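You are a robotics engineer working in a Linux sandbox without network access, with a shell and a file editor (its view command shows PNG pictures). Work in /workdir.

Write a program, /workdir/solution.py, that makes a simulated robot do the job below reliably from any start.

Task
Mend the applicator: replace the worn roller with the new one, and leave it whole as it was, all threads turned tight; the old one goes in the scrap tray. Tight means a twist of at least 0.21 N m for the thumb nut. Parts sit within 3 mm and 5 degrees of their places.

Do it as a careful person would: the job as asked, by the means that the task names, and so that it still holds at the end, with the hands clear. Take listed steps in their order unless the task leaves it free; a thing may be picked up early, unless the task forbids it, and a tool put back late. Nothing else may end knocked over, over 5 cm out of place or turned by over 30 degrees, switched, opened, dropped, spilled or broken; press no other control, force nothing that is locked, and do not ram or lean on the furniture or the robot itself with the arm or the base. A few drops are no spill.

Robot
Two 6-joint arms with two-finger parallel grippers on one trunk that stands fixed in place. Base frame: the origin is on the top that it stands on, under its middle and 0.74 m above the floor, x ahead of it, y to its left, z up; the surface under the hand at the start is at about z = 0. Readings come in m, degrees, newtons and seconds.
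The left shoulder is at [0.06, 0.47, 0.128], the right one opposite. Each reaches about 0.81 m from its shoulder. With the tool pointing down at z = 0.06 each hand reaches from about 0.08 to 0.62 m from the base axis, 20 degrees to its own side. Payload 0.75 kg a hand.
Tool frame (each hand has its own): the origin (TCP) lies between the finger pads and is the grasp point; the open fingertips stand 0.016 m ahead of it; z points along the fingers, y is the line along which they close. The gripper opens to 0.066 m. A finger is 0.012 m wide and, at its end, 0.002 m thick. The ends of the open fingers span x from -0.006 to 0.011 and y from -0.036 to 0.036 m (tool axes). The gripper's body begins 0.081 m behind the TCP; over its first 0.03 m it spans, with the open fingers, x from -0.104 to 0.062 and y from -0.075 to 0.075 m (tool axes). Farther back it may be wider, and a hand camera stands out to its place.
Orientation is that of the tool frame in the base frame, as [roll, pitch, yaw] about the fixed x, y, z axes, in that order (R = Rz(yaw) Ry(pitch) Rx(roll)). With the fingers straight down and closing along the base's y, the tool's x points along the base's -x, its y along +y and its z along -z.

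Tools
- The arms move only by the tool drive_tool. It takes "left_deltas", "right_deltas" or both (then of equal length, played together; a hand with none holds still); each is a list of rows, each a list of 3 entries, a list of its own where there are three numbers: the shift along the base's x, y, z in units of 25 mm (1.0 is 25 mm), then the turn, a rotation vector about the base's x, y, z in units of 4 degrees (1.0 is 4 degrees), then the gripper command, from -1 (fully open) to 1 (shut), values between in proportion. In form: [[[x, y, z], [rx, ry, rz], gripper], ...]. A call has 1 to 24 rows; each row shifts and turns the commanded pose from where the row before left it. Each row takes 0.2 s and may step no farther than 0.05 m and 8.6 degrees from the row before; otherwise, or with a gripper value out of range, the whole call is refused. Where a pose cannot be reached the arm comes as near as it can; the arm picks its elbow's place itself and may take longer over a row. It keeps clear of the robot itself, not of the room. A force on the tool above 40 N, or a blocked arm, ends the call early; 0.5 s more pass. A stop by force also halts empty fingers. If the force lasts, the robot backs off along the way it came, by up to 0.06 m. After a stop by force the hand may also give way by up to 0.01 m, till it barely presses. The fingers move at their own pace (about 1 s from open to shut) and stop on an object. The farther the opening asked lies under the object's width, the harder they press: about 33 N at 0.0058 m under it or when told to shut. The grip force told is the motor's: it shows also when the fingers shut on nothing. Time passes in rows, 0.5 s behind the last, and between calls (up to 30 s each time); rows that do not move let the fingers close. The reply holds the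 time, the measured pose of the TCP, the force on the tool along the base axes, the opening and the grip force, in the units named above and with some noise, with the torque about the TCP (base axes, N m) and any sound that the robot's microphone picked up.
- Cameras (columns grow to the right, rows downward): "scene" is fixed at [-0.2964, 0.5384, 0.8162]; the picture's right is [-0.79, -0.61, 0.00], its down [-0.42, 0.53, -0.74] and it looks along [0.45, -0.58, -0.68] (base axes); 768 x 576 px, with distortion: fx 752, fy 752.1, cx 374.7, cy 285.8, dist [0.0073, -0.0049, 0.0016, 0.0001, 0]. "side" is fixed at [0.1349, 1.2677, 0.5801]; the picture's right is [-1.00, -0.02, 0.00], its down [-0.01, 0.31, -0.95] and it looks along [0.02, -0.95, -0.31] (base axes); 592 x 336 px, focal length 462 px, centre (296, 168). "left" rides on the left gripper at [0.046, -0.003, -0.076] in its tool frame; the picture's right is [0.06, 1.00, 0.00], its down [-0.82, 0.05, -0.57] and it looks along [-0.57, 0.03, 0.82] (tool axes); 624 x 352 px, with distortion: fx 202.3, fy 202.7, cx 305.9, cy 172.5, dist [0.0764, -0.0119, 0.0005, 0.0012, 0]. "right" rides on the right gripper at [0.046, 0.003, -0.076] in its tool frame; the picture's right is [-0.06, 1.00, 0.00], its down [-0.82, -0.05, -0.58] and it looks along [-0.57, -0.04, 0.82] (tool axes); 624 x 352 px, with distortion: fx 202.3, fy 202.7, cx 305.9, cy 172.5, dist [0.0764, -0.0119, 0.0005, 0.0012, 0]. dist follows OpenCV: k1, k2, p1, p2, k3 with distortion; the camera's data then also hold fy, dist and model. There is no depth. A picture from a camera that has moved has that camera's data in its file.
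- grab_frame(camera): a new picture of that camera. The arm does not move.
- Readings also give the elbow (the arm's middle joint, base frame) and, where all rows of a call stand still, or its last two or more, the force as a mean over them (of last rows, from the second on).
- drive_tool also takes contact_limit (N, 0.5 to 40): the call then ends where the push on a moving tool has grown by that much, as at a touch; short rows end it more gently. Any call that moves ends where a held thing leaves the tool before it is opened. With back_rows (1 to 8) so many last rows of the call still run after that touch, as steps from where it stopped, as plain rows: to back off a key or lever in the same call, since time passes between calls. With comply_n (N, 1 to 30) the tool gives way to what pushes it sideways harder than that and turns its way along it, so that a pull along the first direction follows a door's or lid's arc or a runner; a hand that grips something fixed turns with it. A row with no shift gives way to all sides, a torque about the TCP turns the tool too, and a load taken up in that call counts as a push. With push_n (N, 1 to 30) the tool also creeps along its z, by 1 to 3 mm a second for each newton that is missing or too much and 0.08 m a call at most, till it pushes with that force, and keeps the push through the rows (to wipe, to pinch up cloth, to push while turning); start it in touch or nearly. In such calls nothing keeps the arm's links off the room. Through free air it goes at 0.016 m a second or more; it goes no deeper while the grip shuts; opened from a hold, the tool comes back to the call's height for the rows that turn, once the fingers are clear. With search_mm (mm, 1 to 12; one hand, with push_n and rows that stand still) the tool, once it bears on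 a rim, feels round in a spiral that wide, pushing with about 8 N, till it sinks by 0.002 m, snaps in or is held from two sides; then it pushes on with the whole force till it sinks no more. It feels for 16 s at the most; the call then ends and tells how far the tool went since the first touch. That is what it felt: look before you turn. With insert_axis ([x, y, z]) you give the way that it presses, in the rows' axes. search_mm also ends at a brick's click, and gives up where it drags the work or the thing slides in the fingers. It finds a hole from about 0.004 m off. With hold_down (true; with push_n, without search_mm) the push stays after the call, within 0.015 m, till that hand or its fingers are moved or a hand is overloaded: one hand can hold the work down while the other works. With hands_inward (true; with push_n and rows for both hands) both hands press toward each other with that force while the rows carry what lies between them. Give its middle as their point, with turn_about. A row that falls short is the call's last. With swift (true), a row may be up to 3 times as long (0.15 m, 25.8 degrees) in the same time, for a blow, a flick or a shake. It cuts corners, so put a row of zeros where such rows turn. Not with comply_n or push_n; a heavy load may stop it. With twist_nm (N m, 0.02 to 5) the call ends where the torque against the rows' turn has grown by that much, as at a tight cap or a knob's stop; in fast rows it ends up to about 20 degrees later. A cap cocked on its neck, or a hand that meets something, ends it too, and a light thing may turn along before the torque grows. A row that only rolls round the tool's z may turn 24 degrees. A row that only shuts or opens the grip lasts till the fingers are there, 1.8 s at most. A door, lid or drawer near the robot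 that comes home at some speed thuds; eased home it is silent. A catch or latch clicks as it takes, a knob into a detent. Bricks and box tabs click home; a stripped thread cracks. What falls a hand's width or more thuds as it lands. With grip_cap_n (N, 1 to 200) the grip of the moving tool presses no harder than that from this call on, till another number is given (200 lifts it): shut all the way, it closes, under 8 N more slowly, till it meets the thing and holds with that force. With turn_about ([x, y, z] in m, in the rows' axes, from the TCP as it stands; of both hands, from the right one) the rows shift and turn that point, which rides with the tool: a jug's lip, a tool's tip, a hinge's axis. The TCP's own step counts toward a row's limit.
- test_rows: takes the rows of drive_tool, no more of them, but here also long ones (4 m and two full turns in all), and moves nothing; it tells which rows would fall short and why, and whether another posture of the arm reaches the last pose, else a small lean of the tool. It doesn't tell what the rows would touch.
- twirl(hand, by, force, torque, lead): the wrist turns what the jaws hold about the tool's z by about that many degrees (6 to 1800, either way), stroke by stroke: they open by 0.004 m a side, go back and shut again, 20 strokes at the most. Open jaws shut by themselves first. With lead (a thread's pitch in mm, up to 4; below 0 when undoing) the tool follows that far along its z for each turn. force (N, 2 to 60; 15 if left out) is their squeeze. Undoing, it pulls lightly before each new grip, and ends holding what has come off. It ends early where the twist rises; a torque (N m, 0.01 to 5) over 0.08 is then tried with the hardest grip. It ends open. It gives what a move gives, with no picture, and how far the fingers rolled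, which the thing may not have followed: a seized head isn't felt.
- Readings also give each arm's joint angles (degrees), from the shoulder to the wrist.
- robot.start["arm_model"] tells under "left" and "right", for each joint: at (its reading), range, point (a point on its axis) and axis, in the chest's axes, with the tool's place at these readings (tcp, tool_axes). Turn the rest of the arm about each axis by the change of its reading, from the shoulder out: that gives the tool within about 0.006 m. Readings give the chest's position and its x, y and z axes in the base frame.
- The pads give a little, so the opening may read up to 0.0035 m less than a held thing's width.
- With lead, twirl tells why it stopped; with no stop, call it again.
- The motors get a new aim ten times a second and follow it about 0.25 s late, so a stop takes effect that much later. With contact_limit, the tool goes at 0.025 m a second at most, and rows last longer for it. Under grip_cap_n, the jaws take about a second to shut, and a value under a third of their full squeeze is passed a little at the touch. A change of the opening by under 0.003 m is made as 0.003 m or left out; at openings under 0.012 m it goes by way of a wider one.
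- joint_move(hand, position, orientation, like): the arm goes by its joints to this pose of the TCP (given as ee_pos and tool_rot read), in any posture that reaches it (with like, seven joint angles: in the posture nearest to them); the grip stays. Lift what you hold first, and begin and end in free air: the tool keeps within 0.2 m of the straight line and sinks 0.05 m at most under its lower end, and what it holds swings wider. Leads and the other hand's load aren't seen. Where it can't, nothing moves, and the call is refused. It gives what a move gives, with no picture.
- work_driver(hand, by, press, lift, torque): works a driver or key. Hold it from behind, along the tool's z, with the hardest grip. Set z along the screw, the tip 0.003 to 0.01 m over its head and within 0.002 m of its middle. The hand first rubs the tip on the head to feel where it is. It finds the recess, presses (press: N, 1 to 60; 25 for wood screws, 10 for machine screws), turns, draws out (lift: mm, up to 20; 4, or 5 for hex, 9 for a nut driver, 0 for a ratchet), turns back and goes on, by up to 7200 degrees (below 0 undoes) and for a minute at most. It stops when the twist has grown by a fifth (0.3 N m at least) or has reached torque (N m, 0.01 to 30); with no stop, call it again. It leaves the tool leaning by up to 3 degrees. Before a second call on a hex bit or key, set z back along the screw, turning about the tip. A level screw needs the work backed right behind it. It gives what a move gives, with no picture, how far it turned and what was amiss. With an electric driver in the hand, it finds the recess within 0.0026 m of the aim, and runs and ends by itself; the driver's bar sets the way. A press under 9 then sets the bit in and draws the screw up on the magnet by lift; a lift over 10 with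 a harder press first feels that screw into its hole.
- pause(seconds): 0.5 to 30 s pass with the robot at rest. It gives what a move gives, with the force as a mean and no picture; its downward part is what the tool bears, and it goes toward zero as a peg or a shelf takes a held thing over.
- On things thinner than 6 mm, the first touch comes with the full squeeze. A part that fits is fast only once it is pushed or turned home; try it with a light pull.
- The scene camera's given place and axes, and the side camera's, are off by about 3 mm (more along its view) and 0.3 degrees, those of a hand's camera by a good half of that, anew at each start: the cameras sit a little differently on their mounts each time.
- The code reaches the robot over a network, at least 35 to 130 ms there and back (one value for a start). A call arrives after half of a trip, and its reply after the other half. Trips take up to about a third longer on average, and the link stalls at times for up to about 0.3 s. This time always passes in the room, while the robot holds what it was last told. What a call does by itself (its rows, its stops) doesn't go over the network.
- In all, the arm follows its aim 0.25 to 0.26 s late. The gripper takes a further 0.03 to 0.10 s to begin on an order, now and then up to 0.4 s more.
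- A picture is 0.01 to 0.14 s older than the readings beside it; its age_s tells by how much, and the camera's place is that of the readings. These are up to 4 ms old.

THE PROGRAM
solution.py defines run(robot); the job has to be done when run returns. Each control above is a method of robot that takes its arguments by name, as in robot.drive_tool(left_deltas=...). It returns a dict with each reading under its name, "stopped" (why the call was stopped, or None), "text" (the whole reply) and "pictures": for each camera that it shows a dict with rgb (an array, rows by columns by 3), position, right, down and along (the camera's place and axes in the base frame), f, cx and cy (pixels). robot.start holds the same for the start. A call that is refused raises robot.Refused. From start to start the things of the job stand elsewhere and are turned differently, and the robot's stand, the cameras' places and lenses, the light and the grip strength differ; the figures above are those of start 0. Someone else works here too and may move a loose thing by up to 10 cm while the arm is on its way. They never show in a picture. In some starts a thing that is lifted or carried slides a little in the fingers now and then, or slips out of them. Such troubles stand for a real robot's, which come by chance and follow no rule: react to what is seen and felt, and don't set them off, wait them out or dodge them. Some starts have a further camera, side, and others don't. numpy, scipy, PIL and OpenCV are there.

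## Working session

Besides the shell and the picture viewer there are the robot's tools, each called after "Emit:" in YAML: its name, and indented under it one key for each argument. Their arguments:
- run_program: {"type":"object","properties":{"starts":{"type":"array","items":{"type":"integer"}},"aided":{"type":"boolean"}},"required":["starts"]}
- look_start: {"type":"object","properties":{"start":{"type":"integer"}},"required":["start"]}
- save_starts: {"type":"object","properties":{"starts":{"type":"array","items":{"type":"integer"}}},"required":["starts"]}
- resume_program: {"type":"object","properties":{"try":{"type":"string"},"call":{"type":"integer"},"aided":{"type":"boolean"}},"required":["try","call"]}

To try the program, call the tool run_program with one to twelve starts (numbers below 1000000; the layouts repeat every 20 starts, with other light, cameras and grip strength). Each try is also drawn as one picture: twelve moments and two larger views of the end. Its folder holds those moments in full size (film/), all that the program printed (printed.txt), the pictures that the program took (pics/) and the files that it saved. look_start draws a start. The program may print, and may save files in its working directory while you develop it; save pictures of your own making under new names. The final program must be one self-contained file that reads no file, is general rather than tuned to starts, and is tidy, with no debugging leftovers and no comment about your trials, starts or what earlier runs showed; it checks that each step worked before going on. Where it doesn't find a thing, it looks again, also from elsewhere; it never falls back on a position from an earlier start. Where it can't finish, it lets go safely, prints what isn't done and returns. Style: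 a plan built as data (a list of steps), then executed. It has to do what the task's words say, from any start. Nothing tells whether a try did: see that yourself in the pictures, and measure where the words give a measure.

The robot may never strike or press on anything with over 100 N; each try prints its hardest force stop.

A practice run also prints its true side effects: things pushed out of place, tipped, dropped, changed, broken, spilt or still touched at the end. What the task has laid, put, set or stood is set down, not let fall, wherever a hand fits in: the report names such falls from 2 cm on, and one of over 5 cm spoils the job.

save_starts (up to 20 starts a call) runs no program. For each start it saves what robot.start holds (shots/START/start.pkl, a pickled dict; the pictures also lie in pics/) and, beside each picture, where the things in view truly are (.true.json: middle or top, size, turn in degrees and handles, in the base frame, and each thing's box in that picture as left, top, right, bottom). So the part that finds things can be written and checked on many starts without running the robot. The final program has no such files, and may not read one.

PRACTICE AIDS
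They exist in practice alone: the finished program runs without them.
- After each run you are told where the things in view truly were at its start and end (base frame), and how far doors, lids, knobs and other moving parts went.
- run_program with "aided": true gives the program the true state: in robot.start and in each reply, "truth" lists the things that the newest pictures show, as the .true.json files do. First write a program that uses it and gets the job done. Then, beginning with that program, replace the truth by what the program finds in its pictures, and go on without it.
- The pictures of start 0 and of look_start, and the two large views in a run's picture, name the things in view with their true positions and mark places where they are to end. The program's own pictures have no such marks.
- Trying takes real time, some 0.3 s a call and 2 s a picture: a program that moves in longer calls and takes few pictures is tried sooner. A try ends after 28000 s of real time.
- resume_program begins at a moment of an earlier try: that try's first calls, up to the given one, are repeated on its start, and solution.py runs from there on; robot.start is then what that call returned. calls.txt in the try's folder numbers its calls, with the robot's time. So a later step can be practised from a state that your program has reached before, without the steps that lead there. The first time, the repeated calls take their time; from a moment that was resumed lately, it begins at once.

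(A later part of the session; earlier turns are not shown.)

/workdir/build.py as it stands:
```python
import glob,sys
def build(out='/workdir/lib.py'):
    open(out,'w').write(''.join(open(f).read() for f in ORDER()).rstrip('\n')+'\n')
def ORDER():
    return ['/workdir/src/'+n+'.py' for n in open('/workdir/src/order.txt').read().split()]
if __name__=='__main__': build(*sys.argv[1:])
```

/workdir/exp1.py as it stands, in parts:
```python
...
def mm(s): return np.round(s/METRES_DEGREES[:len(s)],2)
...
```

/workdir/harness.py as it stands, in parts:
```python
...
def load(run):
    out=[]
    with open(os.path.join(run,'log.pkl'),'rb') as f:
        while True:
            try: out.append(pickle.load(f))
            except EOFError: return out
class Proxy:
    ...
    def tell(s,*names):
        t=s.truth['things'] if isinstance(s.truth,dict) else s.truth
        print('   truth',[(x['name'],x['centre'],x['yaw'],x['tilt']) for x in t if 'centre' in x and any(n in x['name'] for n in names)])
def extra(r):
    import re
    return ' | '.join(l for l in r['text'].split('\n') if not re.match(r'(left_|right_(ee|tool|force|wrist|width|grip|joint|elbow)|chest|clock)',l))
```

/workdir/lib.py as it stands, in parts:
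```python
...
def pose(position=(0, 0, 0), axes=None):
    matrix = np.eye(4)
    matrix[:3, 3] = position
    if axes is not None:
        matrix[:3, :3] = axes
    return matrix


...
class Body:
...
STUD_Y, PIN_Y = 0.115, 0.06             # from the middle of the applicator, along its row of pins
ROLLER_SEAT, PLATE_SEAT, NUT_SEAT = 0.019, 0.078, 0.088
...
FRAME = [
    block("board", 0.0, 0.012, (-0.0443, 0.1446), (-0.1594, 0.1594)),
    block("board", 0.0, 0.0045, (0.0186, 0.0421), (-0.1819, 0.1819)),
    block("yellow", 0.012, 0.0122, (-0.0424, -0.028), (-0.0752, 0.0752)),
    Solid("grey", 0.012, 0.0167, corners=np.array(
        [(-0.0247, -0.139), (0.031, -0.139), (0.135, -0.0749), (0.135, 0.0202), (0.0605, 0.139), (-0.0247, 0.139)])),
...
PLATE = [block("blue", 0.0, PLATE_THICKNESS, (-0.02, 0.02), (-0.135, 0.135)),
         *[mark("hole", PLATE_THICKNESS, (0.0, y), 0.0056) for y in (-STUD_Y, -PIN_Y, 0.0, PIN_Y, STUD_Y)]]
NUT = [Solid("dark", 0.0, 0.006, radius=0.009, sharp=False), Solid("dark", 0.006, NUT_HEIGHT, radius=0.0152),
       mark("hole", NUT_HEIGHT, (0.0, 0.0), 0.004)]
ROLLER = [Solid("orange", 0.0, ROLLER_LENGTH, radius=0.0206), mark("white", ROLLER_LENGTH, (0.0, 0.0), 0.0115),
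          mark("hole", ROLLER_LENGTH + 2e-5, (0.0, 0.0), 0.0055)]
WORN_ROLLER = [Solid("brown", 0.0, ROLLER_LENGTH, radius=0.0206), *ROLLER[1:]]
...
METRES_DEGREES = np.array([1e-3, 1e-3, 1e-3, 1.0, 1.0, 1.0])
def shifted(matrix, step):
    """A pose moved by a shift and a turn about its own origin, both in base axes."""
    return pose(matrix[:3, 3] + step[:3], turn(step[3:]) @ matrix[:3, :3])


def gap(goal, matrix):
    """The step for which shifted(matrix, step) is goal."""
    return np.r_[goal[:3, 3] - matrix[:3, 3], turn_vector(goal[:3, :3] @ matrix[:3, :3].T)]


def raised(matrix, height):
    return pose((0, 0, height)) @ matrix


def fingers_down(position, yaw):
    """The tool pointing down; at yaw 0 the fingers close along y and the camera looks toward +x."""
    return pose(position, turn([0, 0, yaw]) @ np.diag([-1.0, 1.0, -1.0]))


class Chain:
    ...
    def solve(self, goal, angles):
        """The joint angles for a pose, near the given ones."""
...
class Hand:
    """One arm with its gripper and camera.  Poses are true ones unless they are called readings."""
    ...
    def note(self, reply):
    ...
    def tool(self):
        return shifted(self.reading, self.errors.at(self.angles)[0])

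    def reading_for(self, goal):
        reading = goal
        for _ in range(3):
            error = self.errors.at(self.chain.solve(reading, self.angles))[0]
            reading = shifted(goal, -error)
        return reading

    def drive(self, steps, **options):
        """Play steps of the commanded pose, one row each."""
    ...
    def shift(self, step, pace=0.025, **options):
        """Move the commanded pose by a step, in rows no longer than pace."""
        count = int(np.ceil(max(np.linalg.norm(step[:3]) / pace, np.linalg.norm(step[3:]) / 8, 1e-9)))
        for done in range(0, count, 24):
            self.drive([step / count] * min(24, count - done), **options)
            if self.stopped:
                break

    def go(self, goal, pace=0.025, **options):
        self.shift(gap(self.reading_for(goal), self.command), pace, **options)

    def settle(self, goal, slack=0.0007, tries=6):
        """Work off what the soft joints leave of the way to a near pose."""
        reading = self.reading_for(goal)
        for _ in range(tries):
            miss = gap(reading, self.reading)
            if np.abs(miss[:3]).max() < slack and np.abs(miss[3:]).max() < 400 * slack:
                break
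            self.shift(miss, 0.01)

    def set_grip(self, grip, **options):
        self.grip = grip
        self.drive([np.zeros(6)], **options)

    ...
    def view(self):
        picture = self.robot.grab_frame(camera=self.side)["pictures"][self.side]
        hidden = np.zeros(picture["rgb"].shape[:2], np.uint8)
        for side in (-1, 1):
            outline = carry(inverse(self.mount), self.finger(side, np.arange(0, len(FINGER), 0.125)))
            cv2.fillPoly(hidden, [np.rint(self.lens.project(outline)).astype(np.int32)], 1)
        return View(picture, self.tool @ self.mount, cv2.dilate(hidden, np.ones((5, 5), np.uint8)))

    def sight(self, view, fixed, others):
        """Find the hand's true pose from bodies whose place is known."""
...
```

View /workdir/view/m.png

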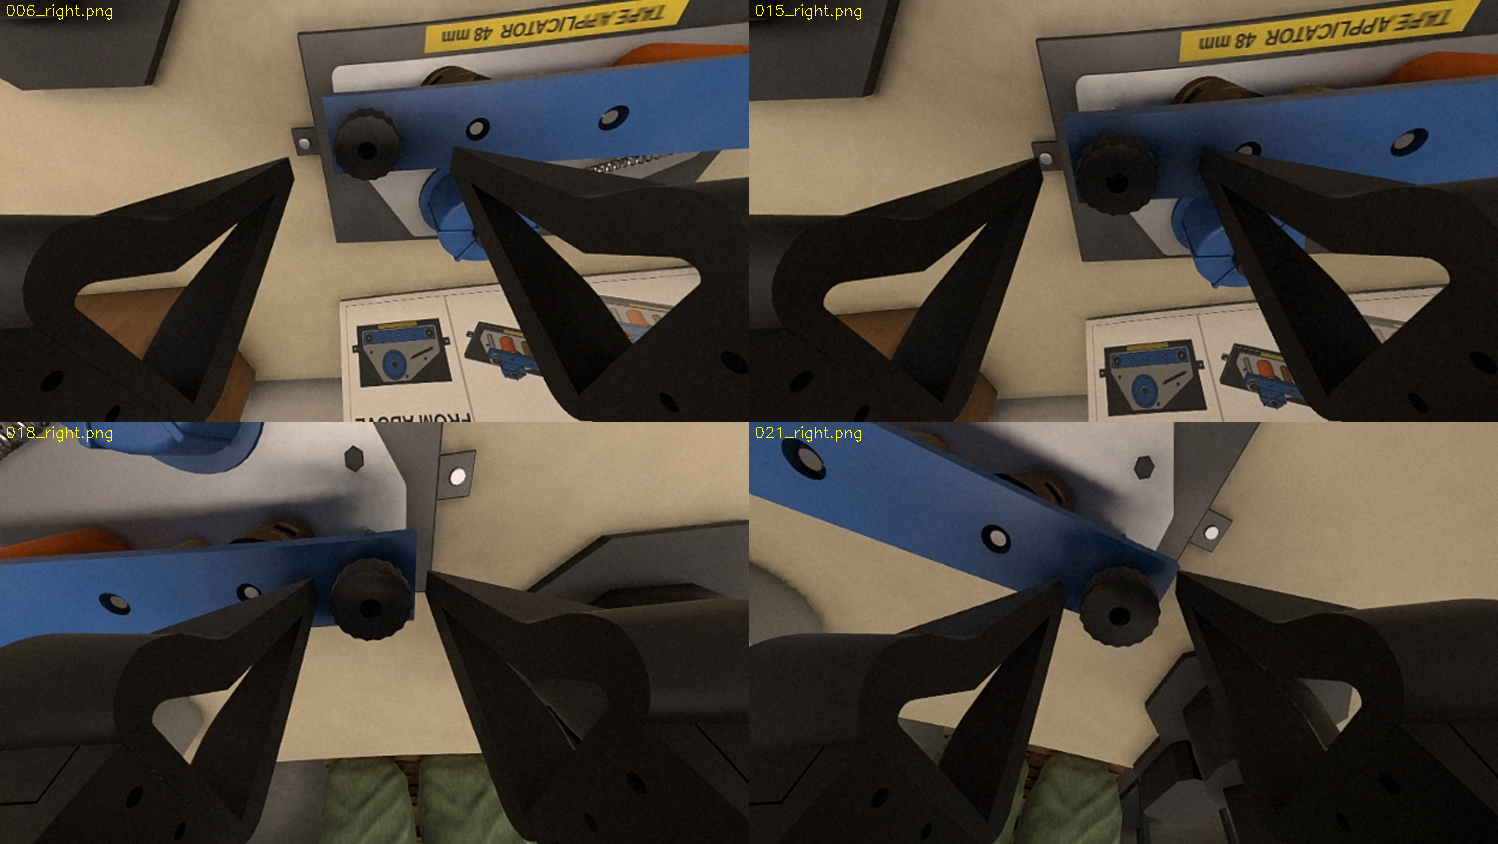

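```bash
cd /workdir; cat > an2.py <<'E'
from lib import *
import harness, sys
from exp1 import mm
log=harness.load(sys.argv[1]); side='right'
class R: start=log[0][2]
h=Hand(R,side); C=pose(h.reading[:3,3],np.diag([-1.,1,-1])); t=0
for n,(name,kw,r) in enumerate(log):
    if name=='start' or isinstance(r,str) or 'clock' not in r: continue
    q0=h.chain.solve(h.reading,h.angles); h.note(r)
    if name=='joint_move' and kw['hand']==side: C=pose(kw['position'],Rotation.from_euler('xyz',kw['orientation'],degrees=True).as_matrix())
    elif side+'_deltas' in kw:
        for row in kw[side+'_deltas']: C=shifted(C,np.r_[np.array(row[0])*.025,np.array(row[1])*4])
    else: continue
    q=h.chain.solve(h.reading,h.angles); qc=h.chain.solve(C,q)
    print(n,round(r['clock']-t,1),'moved',(q-q0).round(2),'lag',(qc-q).round(2),mm(gap(C,h.reading))); t=r['clock']
E
python3 an2.py runs/003_start0; python3 an2.py runs/004_start0
```

```text
1 2.0 moved [27.67 -9.36 11.08  0.   -2.08 27.88] lag [ 0.06 -1.29  1.49 -0.2  -1.49  0.25] [-0.6 -2.3 -1.1  1.1 -0.7 -0.2]
2 1.3 moved [-0.01 -0.34  9.81 -0.21 -9.99  0.02] lag [ 0.07 -0.66  0.97  0.01 -1.06  0.28] [-0.8 -0.8 -1.6  0.7 -0.3 -0.2]
4 5.3 moved [   2.65   -9.15    8.43   -2.5     0.99 -158.91] lag [ 0.56 -1.09  1.22 -0.3  -1.    0.18] [-2.21 -1.99 -1.59  0.72 -0.6   0.46]
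6 1.8 moved [ 0.15 -0.03  0.02 -0.   -0.02 -0.45] lag [ 0.41 -1.07  1.2  -0.3  -0.98  0.63] [-1.61 -2.19 -1.59  0.72 -0.59 -0.14]
8 1.3 moved [-0.   -0.06  0.03  0.    0.03 -0.  ] lag [ 0.41 -1.01  1.16 -0.3  -1.01  0.63] [-1.51 -1.89 -1.69  0.72 -0.59 -0.14]
10 1.6 moved [ 0.   -0.04  0.04  0.    0.01  0.  ] lag [ 0.41 -0.96  1.13 -0.3  -1.02  0.63] [-1.41 -1.69 -1.69  0.72 -0.59 -0.14]
12 2.6 moved [-10.26  -0.07   6.5   -1.39  -6.71  59.76] lag [-0.29  0.04  1.    0.03 -1.28  0.3 ] [ 0.78 -0.68 -5.27  0.25 -0.09 -0.5 ]
14 4.9 moved [ -1.     0.25   0.86  -2.87  -6.18 151.14] lag [-0.3   0.01  0.4   0.28 -1.2  -0.11] [ 1.4   1.69 -1.91  0.81 -0.17 -0.11]
16 2.6 moved [ -0.55  -0.06   4.94   0.72  -7.11 -60.48] lag [-0.33 -0.11  0.62  0.41 -0.99 -0.27] [ 0.11  0.05 -2.55  0.59  0.08 -0.09]
18 1.4 moved [-0.81  0.42  1.    0.95 -1.46 -1.15] lag [ 0.04  0.39  0.62  0.08 -1.12  0.22] [-0.15  0.85 -4.64  0.18  0.05 -0.11]
19 0.8 moved [-0.08  0.41  0.12  0.05 -0.25 -0.05] lag [ 0.49  0.46  0.51 -0.3  -0.99  0.79] [-0.71  1.55 -4.34 -0.02 -0.17 -0.1 ]
21 1.5 moved [ 0.37  0.69  2.47 -0.48 -3.82  0.44] lag [ 0.2   0.47  0.73 -0.14 -1.28  0.67] [-0.42  0.68 -5.37  0.12 -0.06 -0.29]
22 0.9 moved [ 0.16  0.63  0.52 -0.06 -0.63  0.31] lag [ 0.12  0.88  0.36  0.   -1.1   0.6 ] [ 0.16  1.66 -5.44 -0.02  0.16 -0.37]
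23 0.8 moved [ 0.03  0.66  0.04  0.02 -0.06  0.09] lag [ 0.02  0.6  -0.03  0.12 -0.85  0.44] [ 1.04  2.74 -2.31  0.37 -0.   -0.39]
24 0.8 moved [ 0.    0.08 -0.2   0.14  0.31 -0.07] lag [-0.07  0.24 -0.21  0.1  -0.92  0.36] [ 2.22  3.62  0.32  0.86 -0.35 -0.39]
25 0.9 moved [-0.01  0.02 -0.41 -0.04  0.11 -0.03] lag [-0.16 -0.12  0.01  0.12 -1.11  0.3 ] [ 2.2   3.    0.95  1.14 -0.51 -0.41]
26 0.8 moved [ 0.1  -0.22 -0.13 -0.01  0.01  0.16] lag [-0.35 -0.27  0.37  0.15 -1.3   0.09] [ 2.08  1.48 -0.12  1.12 -0.49 -0.38]
27 0.8 moved [ 0.03 -0.07  0.11 -0.07 -0.31  0.06] lag [-0.57 -0.35  0.61  0.26 -1.17 -0.2 ] [ 1.66 -0.44 -1.09  0.89 -0.27 -0.38]
29 1.4 moved [-0.43 -0.3   0.54  0.13 -0.22 -0.37] lag [-0.36 -0.13  0.3   0.24 -0.82 -0.11] [ 1.24  0.44 -0.67  0.67 -0.16 -0.28]
30 0.8 moved [-0.05 -0.02  0.    0.25  0.25 -0.26] lag [-0.1   0.1   0.   -0.04 -0.73  0.25] [ 1.72  1.82 -0.14  0.55 -0.34 -0.27]
31 0.8 moved [ 0.24  0.07 -0.08 -0.31  0.02  0.49] lag [-0.08  0.27 -0.22 -0.02 -0.66  0.13] [ 2.1   2.7   0.19  0.53 -0.32 -0.13]
32 0.8 moved [ 0.04  0.01 -0.24 -0.02  0.1   0.02] lag [-0.09  0.43 -0.2   0.04 -0.69 -0.03] [ 1.98  2.68 -0.68  0.41 -0.19 -0.02]
33 0.9 moved [-0.01  0.03 -0.02  0.   -0.   -0.01] lag [-0.1   0.57 -0.15  0.1  -0.72 -0.18] [ 1.76  2.56 -1.55  0.28 -0.07  0.1 ]
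34 0.8 moved [ 0.04  0.09 -0.02 -0.05 -0.   -0.13] lag [-0.16  0.62 -0.09  0.2  -0.74 -0.2 ] [ 1.54  2.34 -2.12  0.26  0.05  0.03]
1 2.0 moved [27.69 -9.36 11.08  0.   -2.08 27.89] lag [ 0.04 -1.28  1.48 -0.2  -1.49  0.24] [-0.5 -2.3 -1.1  1.1 -0.7 -0.2]
2 1.3 moved [  0.08  -0.42   9.81  -0.17 -10.01   0.11] lag [-0.04 -0.58  0.96 -0.03 -1.05  0.17] [-0.1 -1.  -2.   0.6 -0.3 -0.2]
4 1.9 moved [ -4.43  -7.31  20.09  -3.69 -13.6   -6.32] lag [ 0.26 -1.12  0.89 -0.02 -0.82  0.41] [-1.86 -1.07  0.39  0.95 -0.49 -0.09]
6 1.8 moved [ 0.66  0.33  4.   -0.27 -5.29  0.65] lag [-0.13  0.39  0.71  0.28 -1.16 -0.03] [-0.43  0.11 -5.08  0.18  0.23 -0.14]
7 0.8 moved [-0.24  0.98  0.45  0.52 -0.71 -0.58] lag [-0.19  0.39  0.44  0.3  -0.85  0.04] [-0.07  0.31 -3.75  0.16  0.25 -0.31]
8 0.9 moved [-0.13  0.01  0.03  0.1   0.   -0.17] lag [-0.12  0.35  0.16  0.21 -0.54  0.29] [ 0.2   0.82 -2.23  0.14  0.16 -0.47]
9 0.8 moved [-0.07  0.2  -0.12  0.04  0.66  0.31] lag [ 0.02  0.11 -0.01  0.08 -0.89  0.23] [ 1.06  2.93 -0.41  0.75 -0.29 -0.19]
10 0.8 moved [ 0.24  0.12 -0.16 -0.1   0.01  0.38] lag [-0.08 -0.24 -0.    0.05 -1.26 -0.21] [ 2.13  3.93  1.12  1.35 -0.63  0.18]
11 0.9 moved [-0.11 -0.17 -0.02 -0.13 -0.62 -0.75] lag [-0.08 -0.41  0.02  0.16 -1.02  0.09] [ 1.4   3.24  1.74  1.33 -0.5  -0.17]
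12 0.9 moved [-0.01 -0.31  0.   -0.02 -0.05  0.08] lag [-0.05 -0.28  0.04  0.27 -0.71  0.33] [ 0.46  2.35  1.06  0.99 -0.21 -0.45]
```

```bash
cd /workdir; python3 - <<'E'
s=open('src/d_hand.py').read()
i=s.index("    def settle"); j=s.index("    def set_grip")
s=s[:i]+'''    def swing(self, goal):
        """Go to a pose through free air by the joints, which also makes the commanded pose known again."""
        reading = self.reading_for(goal)
        angles = np.zeros(7)
        angles[self.chain.joints] = self.chain.solve(reading, self.angles)
        self.note(self.robot.joint_move(
            hand=self.side, position=reading[:3, 3].tolist(), like=angles.tolist(),
            orientation=Rotation.from_matrix(reading[:3, :3]).as_euler("xyz", degrees=True).tolist()))
        self.command = reading

    def creep(self, goal, stride=0.006, slack=0.0007, point=(0, 0, 0)):
        """Sink to a pose in short steps, each of which also makes up for the drift of a point of the tool."""
        for _ in range(int(abs(goal[2, 3] - self.tool[2, 3]) / stride) + 4):
            miss = gap(goal @ pose(point), self.tool @ pose(point))
            if abs(miss[2]) < slack and np.abs(miss[:2]).max() < 2 * slack:
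                break
            miss[2] = np.clip(miss[2], -stride, stride)
            miss[3:] *= (0.3, 0.3, 0.7)
            self.shift(miss, 0.01)

'''+s[j:]
open('src/d_hand.py','w').write(s)
E
python3 build.py
cat > exp1.py <<'E'
from lib import *
from harness import extra
def world(W):
    at=lambda y,z: W@pose((0,y,z))
    return dict(frame=Body(FRAME,W),plate=Body(PLATE,at(0,PLATE_SEAT)),nutA=Body(NUT,at(STUD_Y,NUT_SEAT)),nutB=Body(NUT,at(-STUD_Y,NUT_SEAT)),good=Body(ROLLER,at(PIN_Y,ROLLER_SEAT)),worn=Body(WORN_ROLLER,at(-PIN_Y,ROLLER_SEAT)))
def mm(s): return np.round(s/METRES_DEGREES[:len(s)],2)
def run(robot):
    X=0.18 if robot.start['left_ee_pos'][1]>0.3 else 0.13
    h=Hand(robot,'right'); L=Hand(robot,'left'); W=pose((X,-0.15,0)); B=world(W)
    def st(tag): print(robot.n,tag,'t',robot.last.get('clock'),'tool',mm(h.tool[:3,3]),'tilt',np.round(h.tool[:2,2]*57.3,1),'q6',h.angles[5],'lag',mm(gap(h.command,h.reading)).round(1),'w',h.width,'F',h.force,'T',h.torque[2],h.stopped or '',extra(robot.last) if 'tw' in tag else '')
    def look(names=None):
        v=h.view(); t0=h.tool; names=names or list(B)
        f=h.sight(v,[B[n] for n in names],[B[n] for n in B if n not in names])
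        print(robot.n,'look',f.edges,round(f.share,2),'jump',mm(gap(h.tool,t0))); return v
    def roll(angle,rise,grip):
        h.grip=grip; n=int(np.ceil(abs(angle)/23.9)); ax=-h.command[:3,2]
        h.drive([np.zeros(6)]+[np.r_[0,0,rise,ax*angle]/n]*n)
    L.swing(fingers_down((0.25,0.33,0.28),0))
    h.swing(fingers_down((X,-0.2,0.22),0)); st('swing'); look()
    y=-0.265 if X>0.15 else -0.035
    q1=np.degrees(np.arctan2(y+0.47,X-0.06))
    if X<0.15:
        G=h.reading_for(fingers_down((X,y,0.1085),0)); d=gap(G,h.command)
        rows=[[(d[:3]/.025).tolist(),(d[3:]/4).tolist(),-1]]
        for sg in (1,-1):
            r=robot.test_rows(right_deltas=rows+[[[0,0,0],(-G[:3,2]*sg*12/4).tolist(),-1]]*21); print(r['text'])
    G=fingers_down((X,y,0.1085),0 if X<0.15 else q1-165)
    h.go(raised(G,0.05)); h.go(raised(G,0.02)); st('b'); look()
    h.grip=-0.35; h.creep(G); st('d')
    if X<0.15:
        for k in range(2):
            roll(180,0.0006,1); st('turn'); roll(-180,0,-0.35); st('back')
        return
    for k in range(14):
        roll(330,0.00125*330/360,1); st('turn')
        if k>=4:
            z=h.tool[2,3]; h.shift(np.r_[0,0,0.012,0,0,0]); st('pull')
            if h.tool[2,3]>z+0.0035: break
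            h.shift(np.r_[0,0,-0.012,0,0,0])
        roll(-330,0,-0.35); st('back')
    h.go(fingers_down((X,y,0.16),90)); st('up'); look(['frame','plate']); robot.tell('nut')
    h.go(fingers_down((X+0.03,y-0.02,0.14),0)); look(['frame','plate']); robot.tell('nut')
E
```

```text
(no output)
```

Emit:
run_program:
  starts: [0,10]
  aided: true

```text
start 0: the program ran to its end; ended at 76 s after 32 calls; force stops 0; side effects: wj head nut is still touched; picture: runs/005_start0/film.png
truly, at the start (base frame, m): side plate middle [0.18, -0.15, 0.083], turned -90.0 degrees; roller middle [0.18, -0.09, 0.047], turned -90.0 degrees; brass guide middle [0.18, -0.15, 0.047], turned -90.0 degrees; roller middle [0.332, 0.112, 0.028], turned 179.0 degrees; thumb nut middle [0.18, -0.035, 0.097], turned -90.0 degrees; thumb nut middle [0.18, -0.265, 0.097], turned -90.0 degrees; worn roller middle [0.18, -0.21, 0.047], turned -90.0 degrees; scrap tray top [0.2, 0.215, 0.004], turned -90.0 degrees; taped stock carton middle [0.53, 0.36, 0.05], turned -92.0 degrees; leaflet middle [0.507, -0.101, 0.133], turned -82.0 degrees; scrap tray middle [0.2, 0.215, 0.018], turned -90.0 degrees
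truly, at the end (base frame, m): side plate middle [0.18, -0.15, 0.083], turned -90.0 degrees; roller middle [0.18, -0.09, 0.047], turned -90.0 degrees; brass guide middle [0.18, -0.15, 0.047], turned -90.0 degrees; roller middle [0.332, 0.112, 0.028], turned 179.0 degrees; thumb nut middle [0.18, -0.035, 0.097], turned -90.0 degrees; thumb nut middle [0.212, -0.284, 0.129], turned 172.0 degrees; worn roller middle [0.18, -0.21, 0.047], turned -90.0 degrees; scrap tray top [0.2, 0.215, 0.004], turned -90.0 degrees; scrap tray middle [0.2, 0.215, 0.018], turned -90.0 degrees; leaflet middle [0.507, -0.101, 0.133], turned -82.0 degrees; taped stock carton middle [0.53, 0.36, 0.05], turned -92.0 degrees; white sock roll middle [-0.06, -0.61, 0.031], turned -79.0 degrees
180.54 -264.48  109.37] tilt [ 0.2 -0.2] q6 -164.3 lag [-1.5  0.7  1.8  0.3  0.1  0.2] w 0.0277 F [-0.1 -0.2  0. ] T -0.03  
14 back t 28.2 tool [ 178.69 -265.75  108.51] tilt [-0.4 -0.5] q6 165.2 lag [ 0.3  2.3  2.5  0.7 -0.4  0. ] w 0.0446 F [ 1.2  1.8 -0.3] T 0.03  
15 turn t 32.4 tool [ 179.24 -265.85  109.71] tilt [ 0.  -0.7] q6 -163.9 lag [-0.3  2.1  2.7  0.8 -0.1  0.5] w 0.0295 F [1.6 2.3 0.1] T -0.04  
16 back t 36.4 tool [ 177.37 -265.27  109.77] tilt [-0.3 -0.8] q6 165.7 lag [ 1.6  1.7  2.4  0.9 -0.3 -0.2] w 0.0446 F [ 0.7  0.1 -0.5] T -0.02  
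17 turn t 40.3 tool [ 179.11 -265.95  110.81] tilt [-0.1 -0.8] q6 -164.1 lag [-0.2  2.2  2.7  0.8 -0.1  0.4] w 0.0292 F [-0.9 -0.9  3.7] T -0.06  
18 back t 44.1 tool [ 178.44 -265.24  110.66] tilt [-0.2 -0.6] q6 165.0 lag [ 0.5  1.7  2.6  0.8 -0.3 -0.6] w 0.045 F [ 0.   0.2 -0.9] T 0.0  
19 turn t 48.5 tool [ 179.17 -265.84  112.31] tilt [-0.1 -0.8] q6 -164.0 lag [-0.3  2.1  2.4  0.8 -0.1  0.4] w 0.0274 F [ 0.2 -0.1 -2.4] T -0.05  
20 pull t 49.3 tool [ 178.33 -266.68  115.18] tilt [-0.6 -1.4] q6 -164.5 lag [ 0.4  3.  11.6  1.5 -0.6 -0. ] w 0.0277 F [  7.    9.1 -34.9] T 0.07  
22 back t 54.0 tool [ 178.15 -263.76  113.76] tilt [-0.2 -0.3] q6 165.4 lag [ 0.8  0.2  0.6  0.4 -0.2 -0.3] w 0.0446 F [0.9 0.8 0.8] T -0.04  
23 turn t 58.1 tool [ 180.72 -264.02  114.83] tilt [ 0.4 -0.1] q6 -164.0 lag [-1.8  0.2  0.9  0.2  0.3  0.4] w 0.0281 F [ 2.9  3.2 -3.6] T -0.03  
24 pull t 58.9 tool [ 179.63 -265.54  118.02] tilt [-0.2 -1.1] q6 -164.7 lag [-0.9  1.8  9.8  1.3 -0.2 -0.2] w 0.0277 F [  7.1  10.2 -31.2] T 0.09  
26 back t 63.6 tool [ 179.2  -264.39  114.98] tilt [-0.2 -0.3] q6 164.6 lag [-0.3  0.9  0.6  0.5 -0.2 -0.8] w 0.0446 F [-0.3  1.8  0.5] T 0.02  
27 turn t 67.6 tool [ 179.91 -265.3   116.22] tilt [-0.1 -0.5] q6 -164.3 lag [-1.1  1.6  0.7  0.6 -0.1  0.4] w 0.0292 F [ 0.9 -0.5  0. ] T -0.04  
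28 pull t 68.4 tool [ 177.43 -268.01  123.97] tilt [-0.6 -1. ] q6 -164.6 lag [ 1.1  4.4  5.   1.2 -0.5  0.2] w 0.0292 F [ 0.7  0.3 -3.1] T 0.0  
29 up t 72.5 tool [ 180.23 -266.01  153.87] tilt [-0.7 -1.1] q6 -30.3 lag [-0.2  1.1  6.2  1.2 -0.7 -0.1] w 0.0292 F [-0.2 -0.6 -3. ] T -0.03  
30 look 524 0.95 jump [ 0.43  0.49  0.08 -0.02  0.22 -0.02]
   truth [('thumb nut', [0.18, -0.035, 0.097], -90.0, 0), ('thumb nut', [0.181, -0.265, 0.143], -98.0, 1)]
32 look 334 0.91 jump [ 0.09  0.55  0.38  0.13  0.09 -0.05]
   truth [('thumb nut', [0.18, -0.035, 0.097], -90.0, 0), ('thumb nut', [0.212, -0.284, 0.129], 172.0, 1)]

start 10: the program ran to its end; ended at 26 s after 19 calls; force stops 0; side effects: none; picture: runs/005_start10/film.png
truly, at the start (base frame, m): side plate middle [0.13, -0.15, 0.083], turned -90.0 degrees; roller middle [0.13, -0.09, 0.047], turned -90.0 degrees; brass guide middle [0.13, -0.15, 0.047], turned -90.0 degrees; roller middle [0.138, 0.098, 0.028], turned -102.0 degrees; thumb nut middle [0.13, -0.035, 0.097], turned -90.0 degrees; thumb nut middle [0.13, -0.265, 0.097], turned -90.0 degrees; worn roller middle [0.13, -0.21, 0.047], turned -90.0 degrees; scrap tray top [0.15, 0.215, 0.004], turned -90.0 degrees; leaflet middle [0.477, -0.107, 0.133], turned -81.0 degrees; scrap tray middle [0.15, 0.215, 0.018], turned -90.0 degrees; taped stock carton middle [0.48, -0.66, 0.065], turned -88.0 degrees; taped stock carton middle [0.48, 0.36, 0.05], turned -92.0 degrees
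truly, at the end (base frame, m): side plate middle [0.13, -0.15, 0.083], turned -90.0 degrees; roller middle [0.13, -0.09, 0.047], turned -90.0 degrees; brass guide middle [0.13, -0.15, 0.047], turned -90.0 degrees; roller middle [0.138, 0.098, 0.028], turned -102.0 degrees; thumb nut middle [0.13, -0.035, 0.098], turned -91.0 degrees; thumb nut middle [0.13, -0.265, 0.097], turned -90.0 degrees; worn roller middle [0.13, -0.21, 0.047], turned -90.0 degrees; scrap tray top [0.15, 0.215, 0.004], turned -90.0 degrees; scrap tray middle [0.15, 0.215, 0.018], turned -90.0 degrees; taped stock carton middle [0.48, 0.36, 0.05], turned -92.0 degrees; leaflet middle [0.477, -0.107, 0.133], turned -81.0 degrees
2 swing t 4.5 tool [ 130.9 -199.   215.1] tilt [-0.4 -1.3] q6 75.3 lag [-0.9 -1.   4.9  1.3 -0.4 -0. ] w 0.0661 F [0.9 3.5 2.2] T 0.0  
3 look 959 0.97 jump [ 2.26 -7.37 -1.42 -1.42  0.67  0.55]
every row is in reach
right hand would fall short: row 10, 11, 12, 13, 14, 15, 16, 17, 18, 19, 20, 21, 22 (row 10: joint 6 at its end (1 is at the shoulder); short by 0.002 m and 14.0 degrees; another posture of the arm reaches the last pose)
7 b t 8.5 tool [131.18 -35.59 126.41] tilt [ 0.  -0.6] q6 82.2 lag [-1.2  0.6  2.2  0.6  0.1 -0. ] w 0.0661 F [0.8 1.9 2. ] T 0.01  
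8 look 769 0.95 jump [ 0.15 -0.07  0.14 -0.29  0.02 -0.15]
15 d t 14.8 tool [129.73 -36.46 106.53] tilt [-0.2 -0.6] q6 81.9 lag [-0.6  2.1  7.9  1.2 -0.1  0.1] w 0.0451 F [ 0.4 -0.9 -0.3] T 0.0  
16 turn t 17.6 tool [129.38 -34.84 106.92] tilt [-0.2 -0.2] q6 -97.5 lag [-0.4  0.6  8.2  0.9 -0.1  0.6] w 0.0297 F [ 0.9  5.1 -1.7] T -0.02  
17 back t 20.3 tool [129.25 -35.65 106.61] tilt [-0.2 -0.4] q6 81.9 lag [-0.1  1.3  8.4  1.  -0.1  0. ] w 0.0445 F [1.  0.6 0. ] T 0.0  
18 turn t 23.1 tool [129.98 -34.84 107.22] tilt [-0.  -0.1] q6 -97.4 lag [-1.   0.6  8.5  0.8 -0.   0.7] w 0.0297 F [ 1.1  5.8 -3.2] T -0.07  
19 back t 25.8 tool [129.45 -36.26 107.23] tilt [-0.1 -0.6] q6 82.0 lag [-0.3  1.9  8.4  1.2 -0.   0.2] w 0.0445 F [-0.6  0.7 -0.2] T -0.03
```

```bash
cd /workdir && ls -la . runs src && cat src/order.txt && wc -l src/*.py
```

```text
.:
total 140
drwxr-xr-x  9 agent agent  4096 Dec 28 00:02 .
drwxr-xr-x 22 root  root   4096 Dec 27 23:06 ..
drwxr-xr-x  2 agent agent  4096 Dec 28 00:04 __pycache__
-rw-r--r--  1 agent agent   701 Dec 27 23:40 an1.py
-rw-r--r--  1 agent agent   823 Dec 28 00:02 an2.py
-rw-r--r--  1 agent agent   285 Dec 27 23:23 build.py
-rw-r--r--  1 agent agent   960 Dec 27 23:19 dev0.py
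-rw-r--r--  1 agent agent  2473 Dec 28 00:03 exp1.py
-rw-r--r--  1 agent agent  2283 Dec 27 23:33 fing.py
-rw-r--r--  1 agent agent  1607 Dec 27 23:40 fing2.py
-rw-r--r--  1 agent agent  4183 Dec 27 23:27 geo.pkl
-rw-r--r--  1 agent agent  2849 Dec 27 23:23 geo0.py
-rw-r--r--  1 agent agent  3925 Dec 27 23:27 geofit.py
-rw-r--r--  1 agent agent  1847 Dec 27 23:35 harness.py
-rw-r--r--  1 agent agent  1750 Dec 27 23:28 kin0.py
-rw-r--r--  1 agent agent 33220 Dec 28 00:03 lib.py
-rw-r--r--  1 agent agent   815 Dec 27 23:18 mont.py
-rw-r--r--  1 agent agent   457 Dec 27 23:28 mount.pkl
drwxr-xr-x  2 agent agent  4096 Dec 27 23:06 pics
drwxr-xr-x  7 agent agent  4096 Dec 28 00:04 runs
drwxr-xr-x 22 agent agent  4096 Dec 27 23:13 shots
-rw-r--r--  1 agent agent   110 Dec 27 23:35 solution.py
drwxr-xr-x  2 agent agent  4096 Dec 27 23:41 src
drwxr-xr-x  3 agent agent  4096 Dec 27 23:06 start0
drwxr-xr-x  2 agent agent  4096 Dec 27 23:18 view

runs:
total 28
drwxr-xr-x 7 agent agent 4096 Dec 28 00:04 .
drwxr-xr-x 9 agent agent 4096 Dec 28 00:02 ..
drwxr-xr-x 4 agent agent 4096 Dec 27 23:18 002_start0
drwxr-xr-x 4 agent agent 4096 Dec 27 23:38 003_start0
drwxr-xr-x 4 agent agent 4096 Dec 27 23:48 004_start0
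drwxr-xr-x 4 agent agent 4096 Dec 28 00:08 005_start0
drwxr-xr-x 4 agent agent 4096 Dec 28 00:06 005_start10

src:
total 52
drwxr-xr-x 2 agent agent  4096 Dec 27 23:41 .
drwxr-xr-x 9 agent agent  4096 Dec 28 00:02 ..
-rw-r--r-- 1 agent agent   440 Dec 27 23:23 a_head.py
-rw-r--r-- 1 agent agent  3382 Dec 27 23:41 b2_model.py
-rw-r--r-- 1 agent agent  6189 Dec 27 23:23 b_geom.py
-rw-r--r-- 1 agent agent 12211 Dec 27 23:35 c_view.py
-rw-r--r-- 1 agent agent 10999 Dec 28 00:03 d_hand.py
-rw-r--r-- 1 agent agent    37 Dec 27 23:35 order.txt
a_head b_geom b2_model c_view d_hand
   13 src/a_head.py
   56 src/b2_model.py
  159 src/b_geom.py
  231 src/c_view.py
  229 src/d_hand.py
  688 total
```

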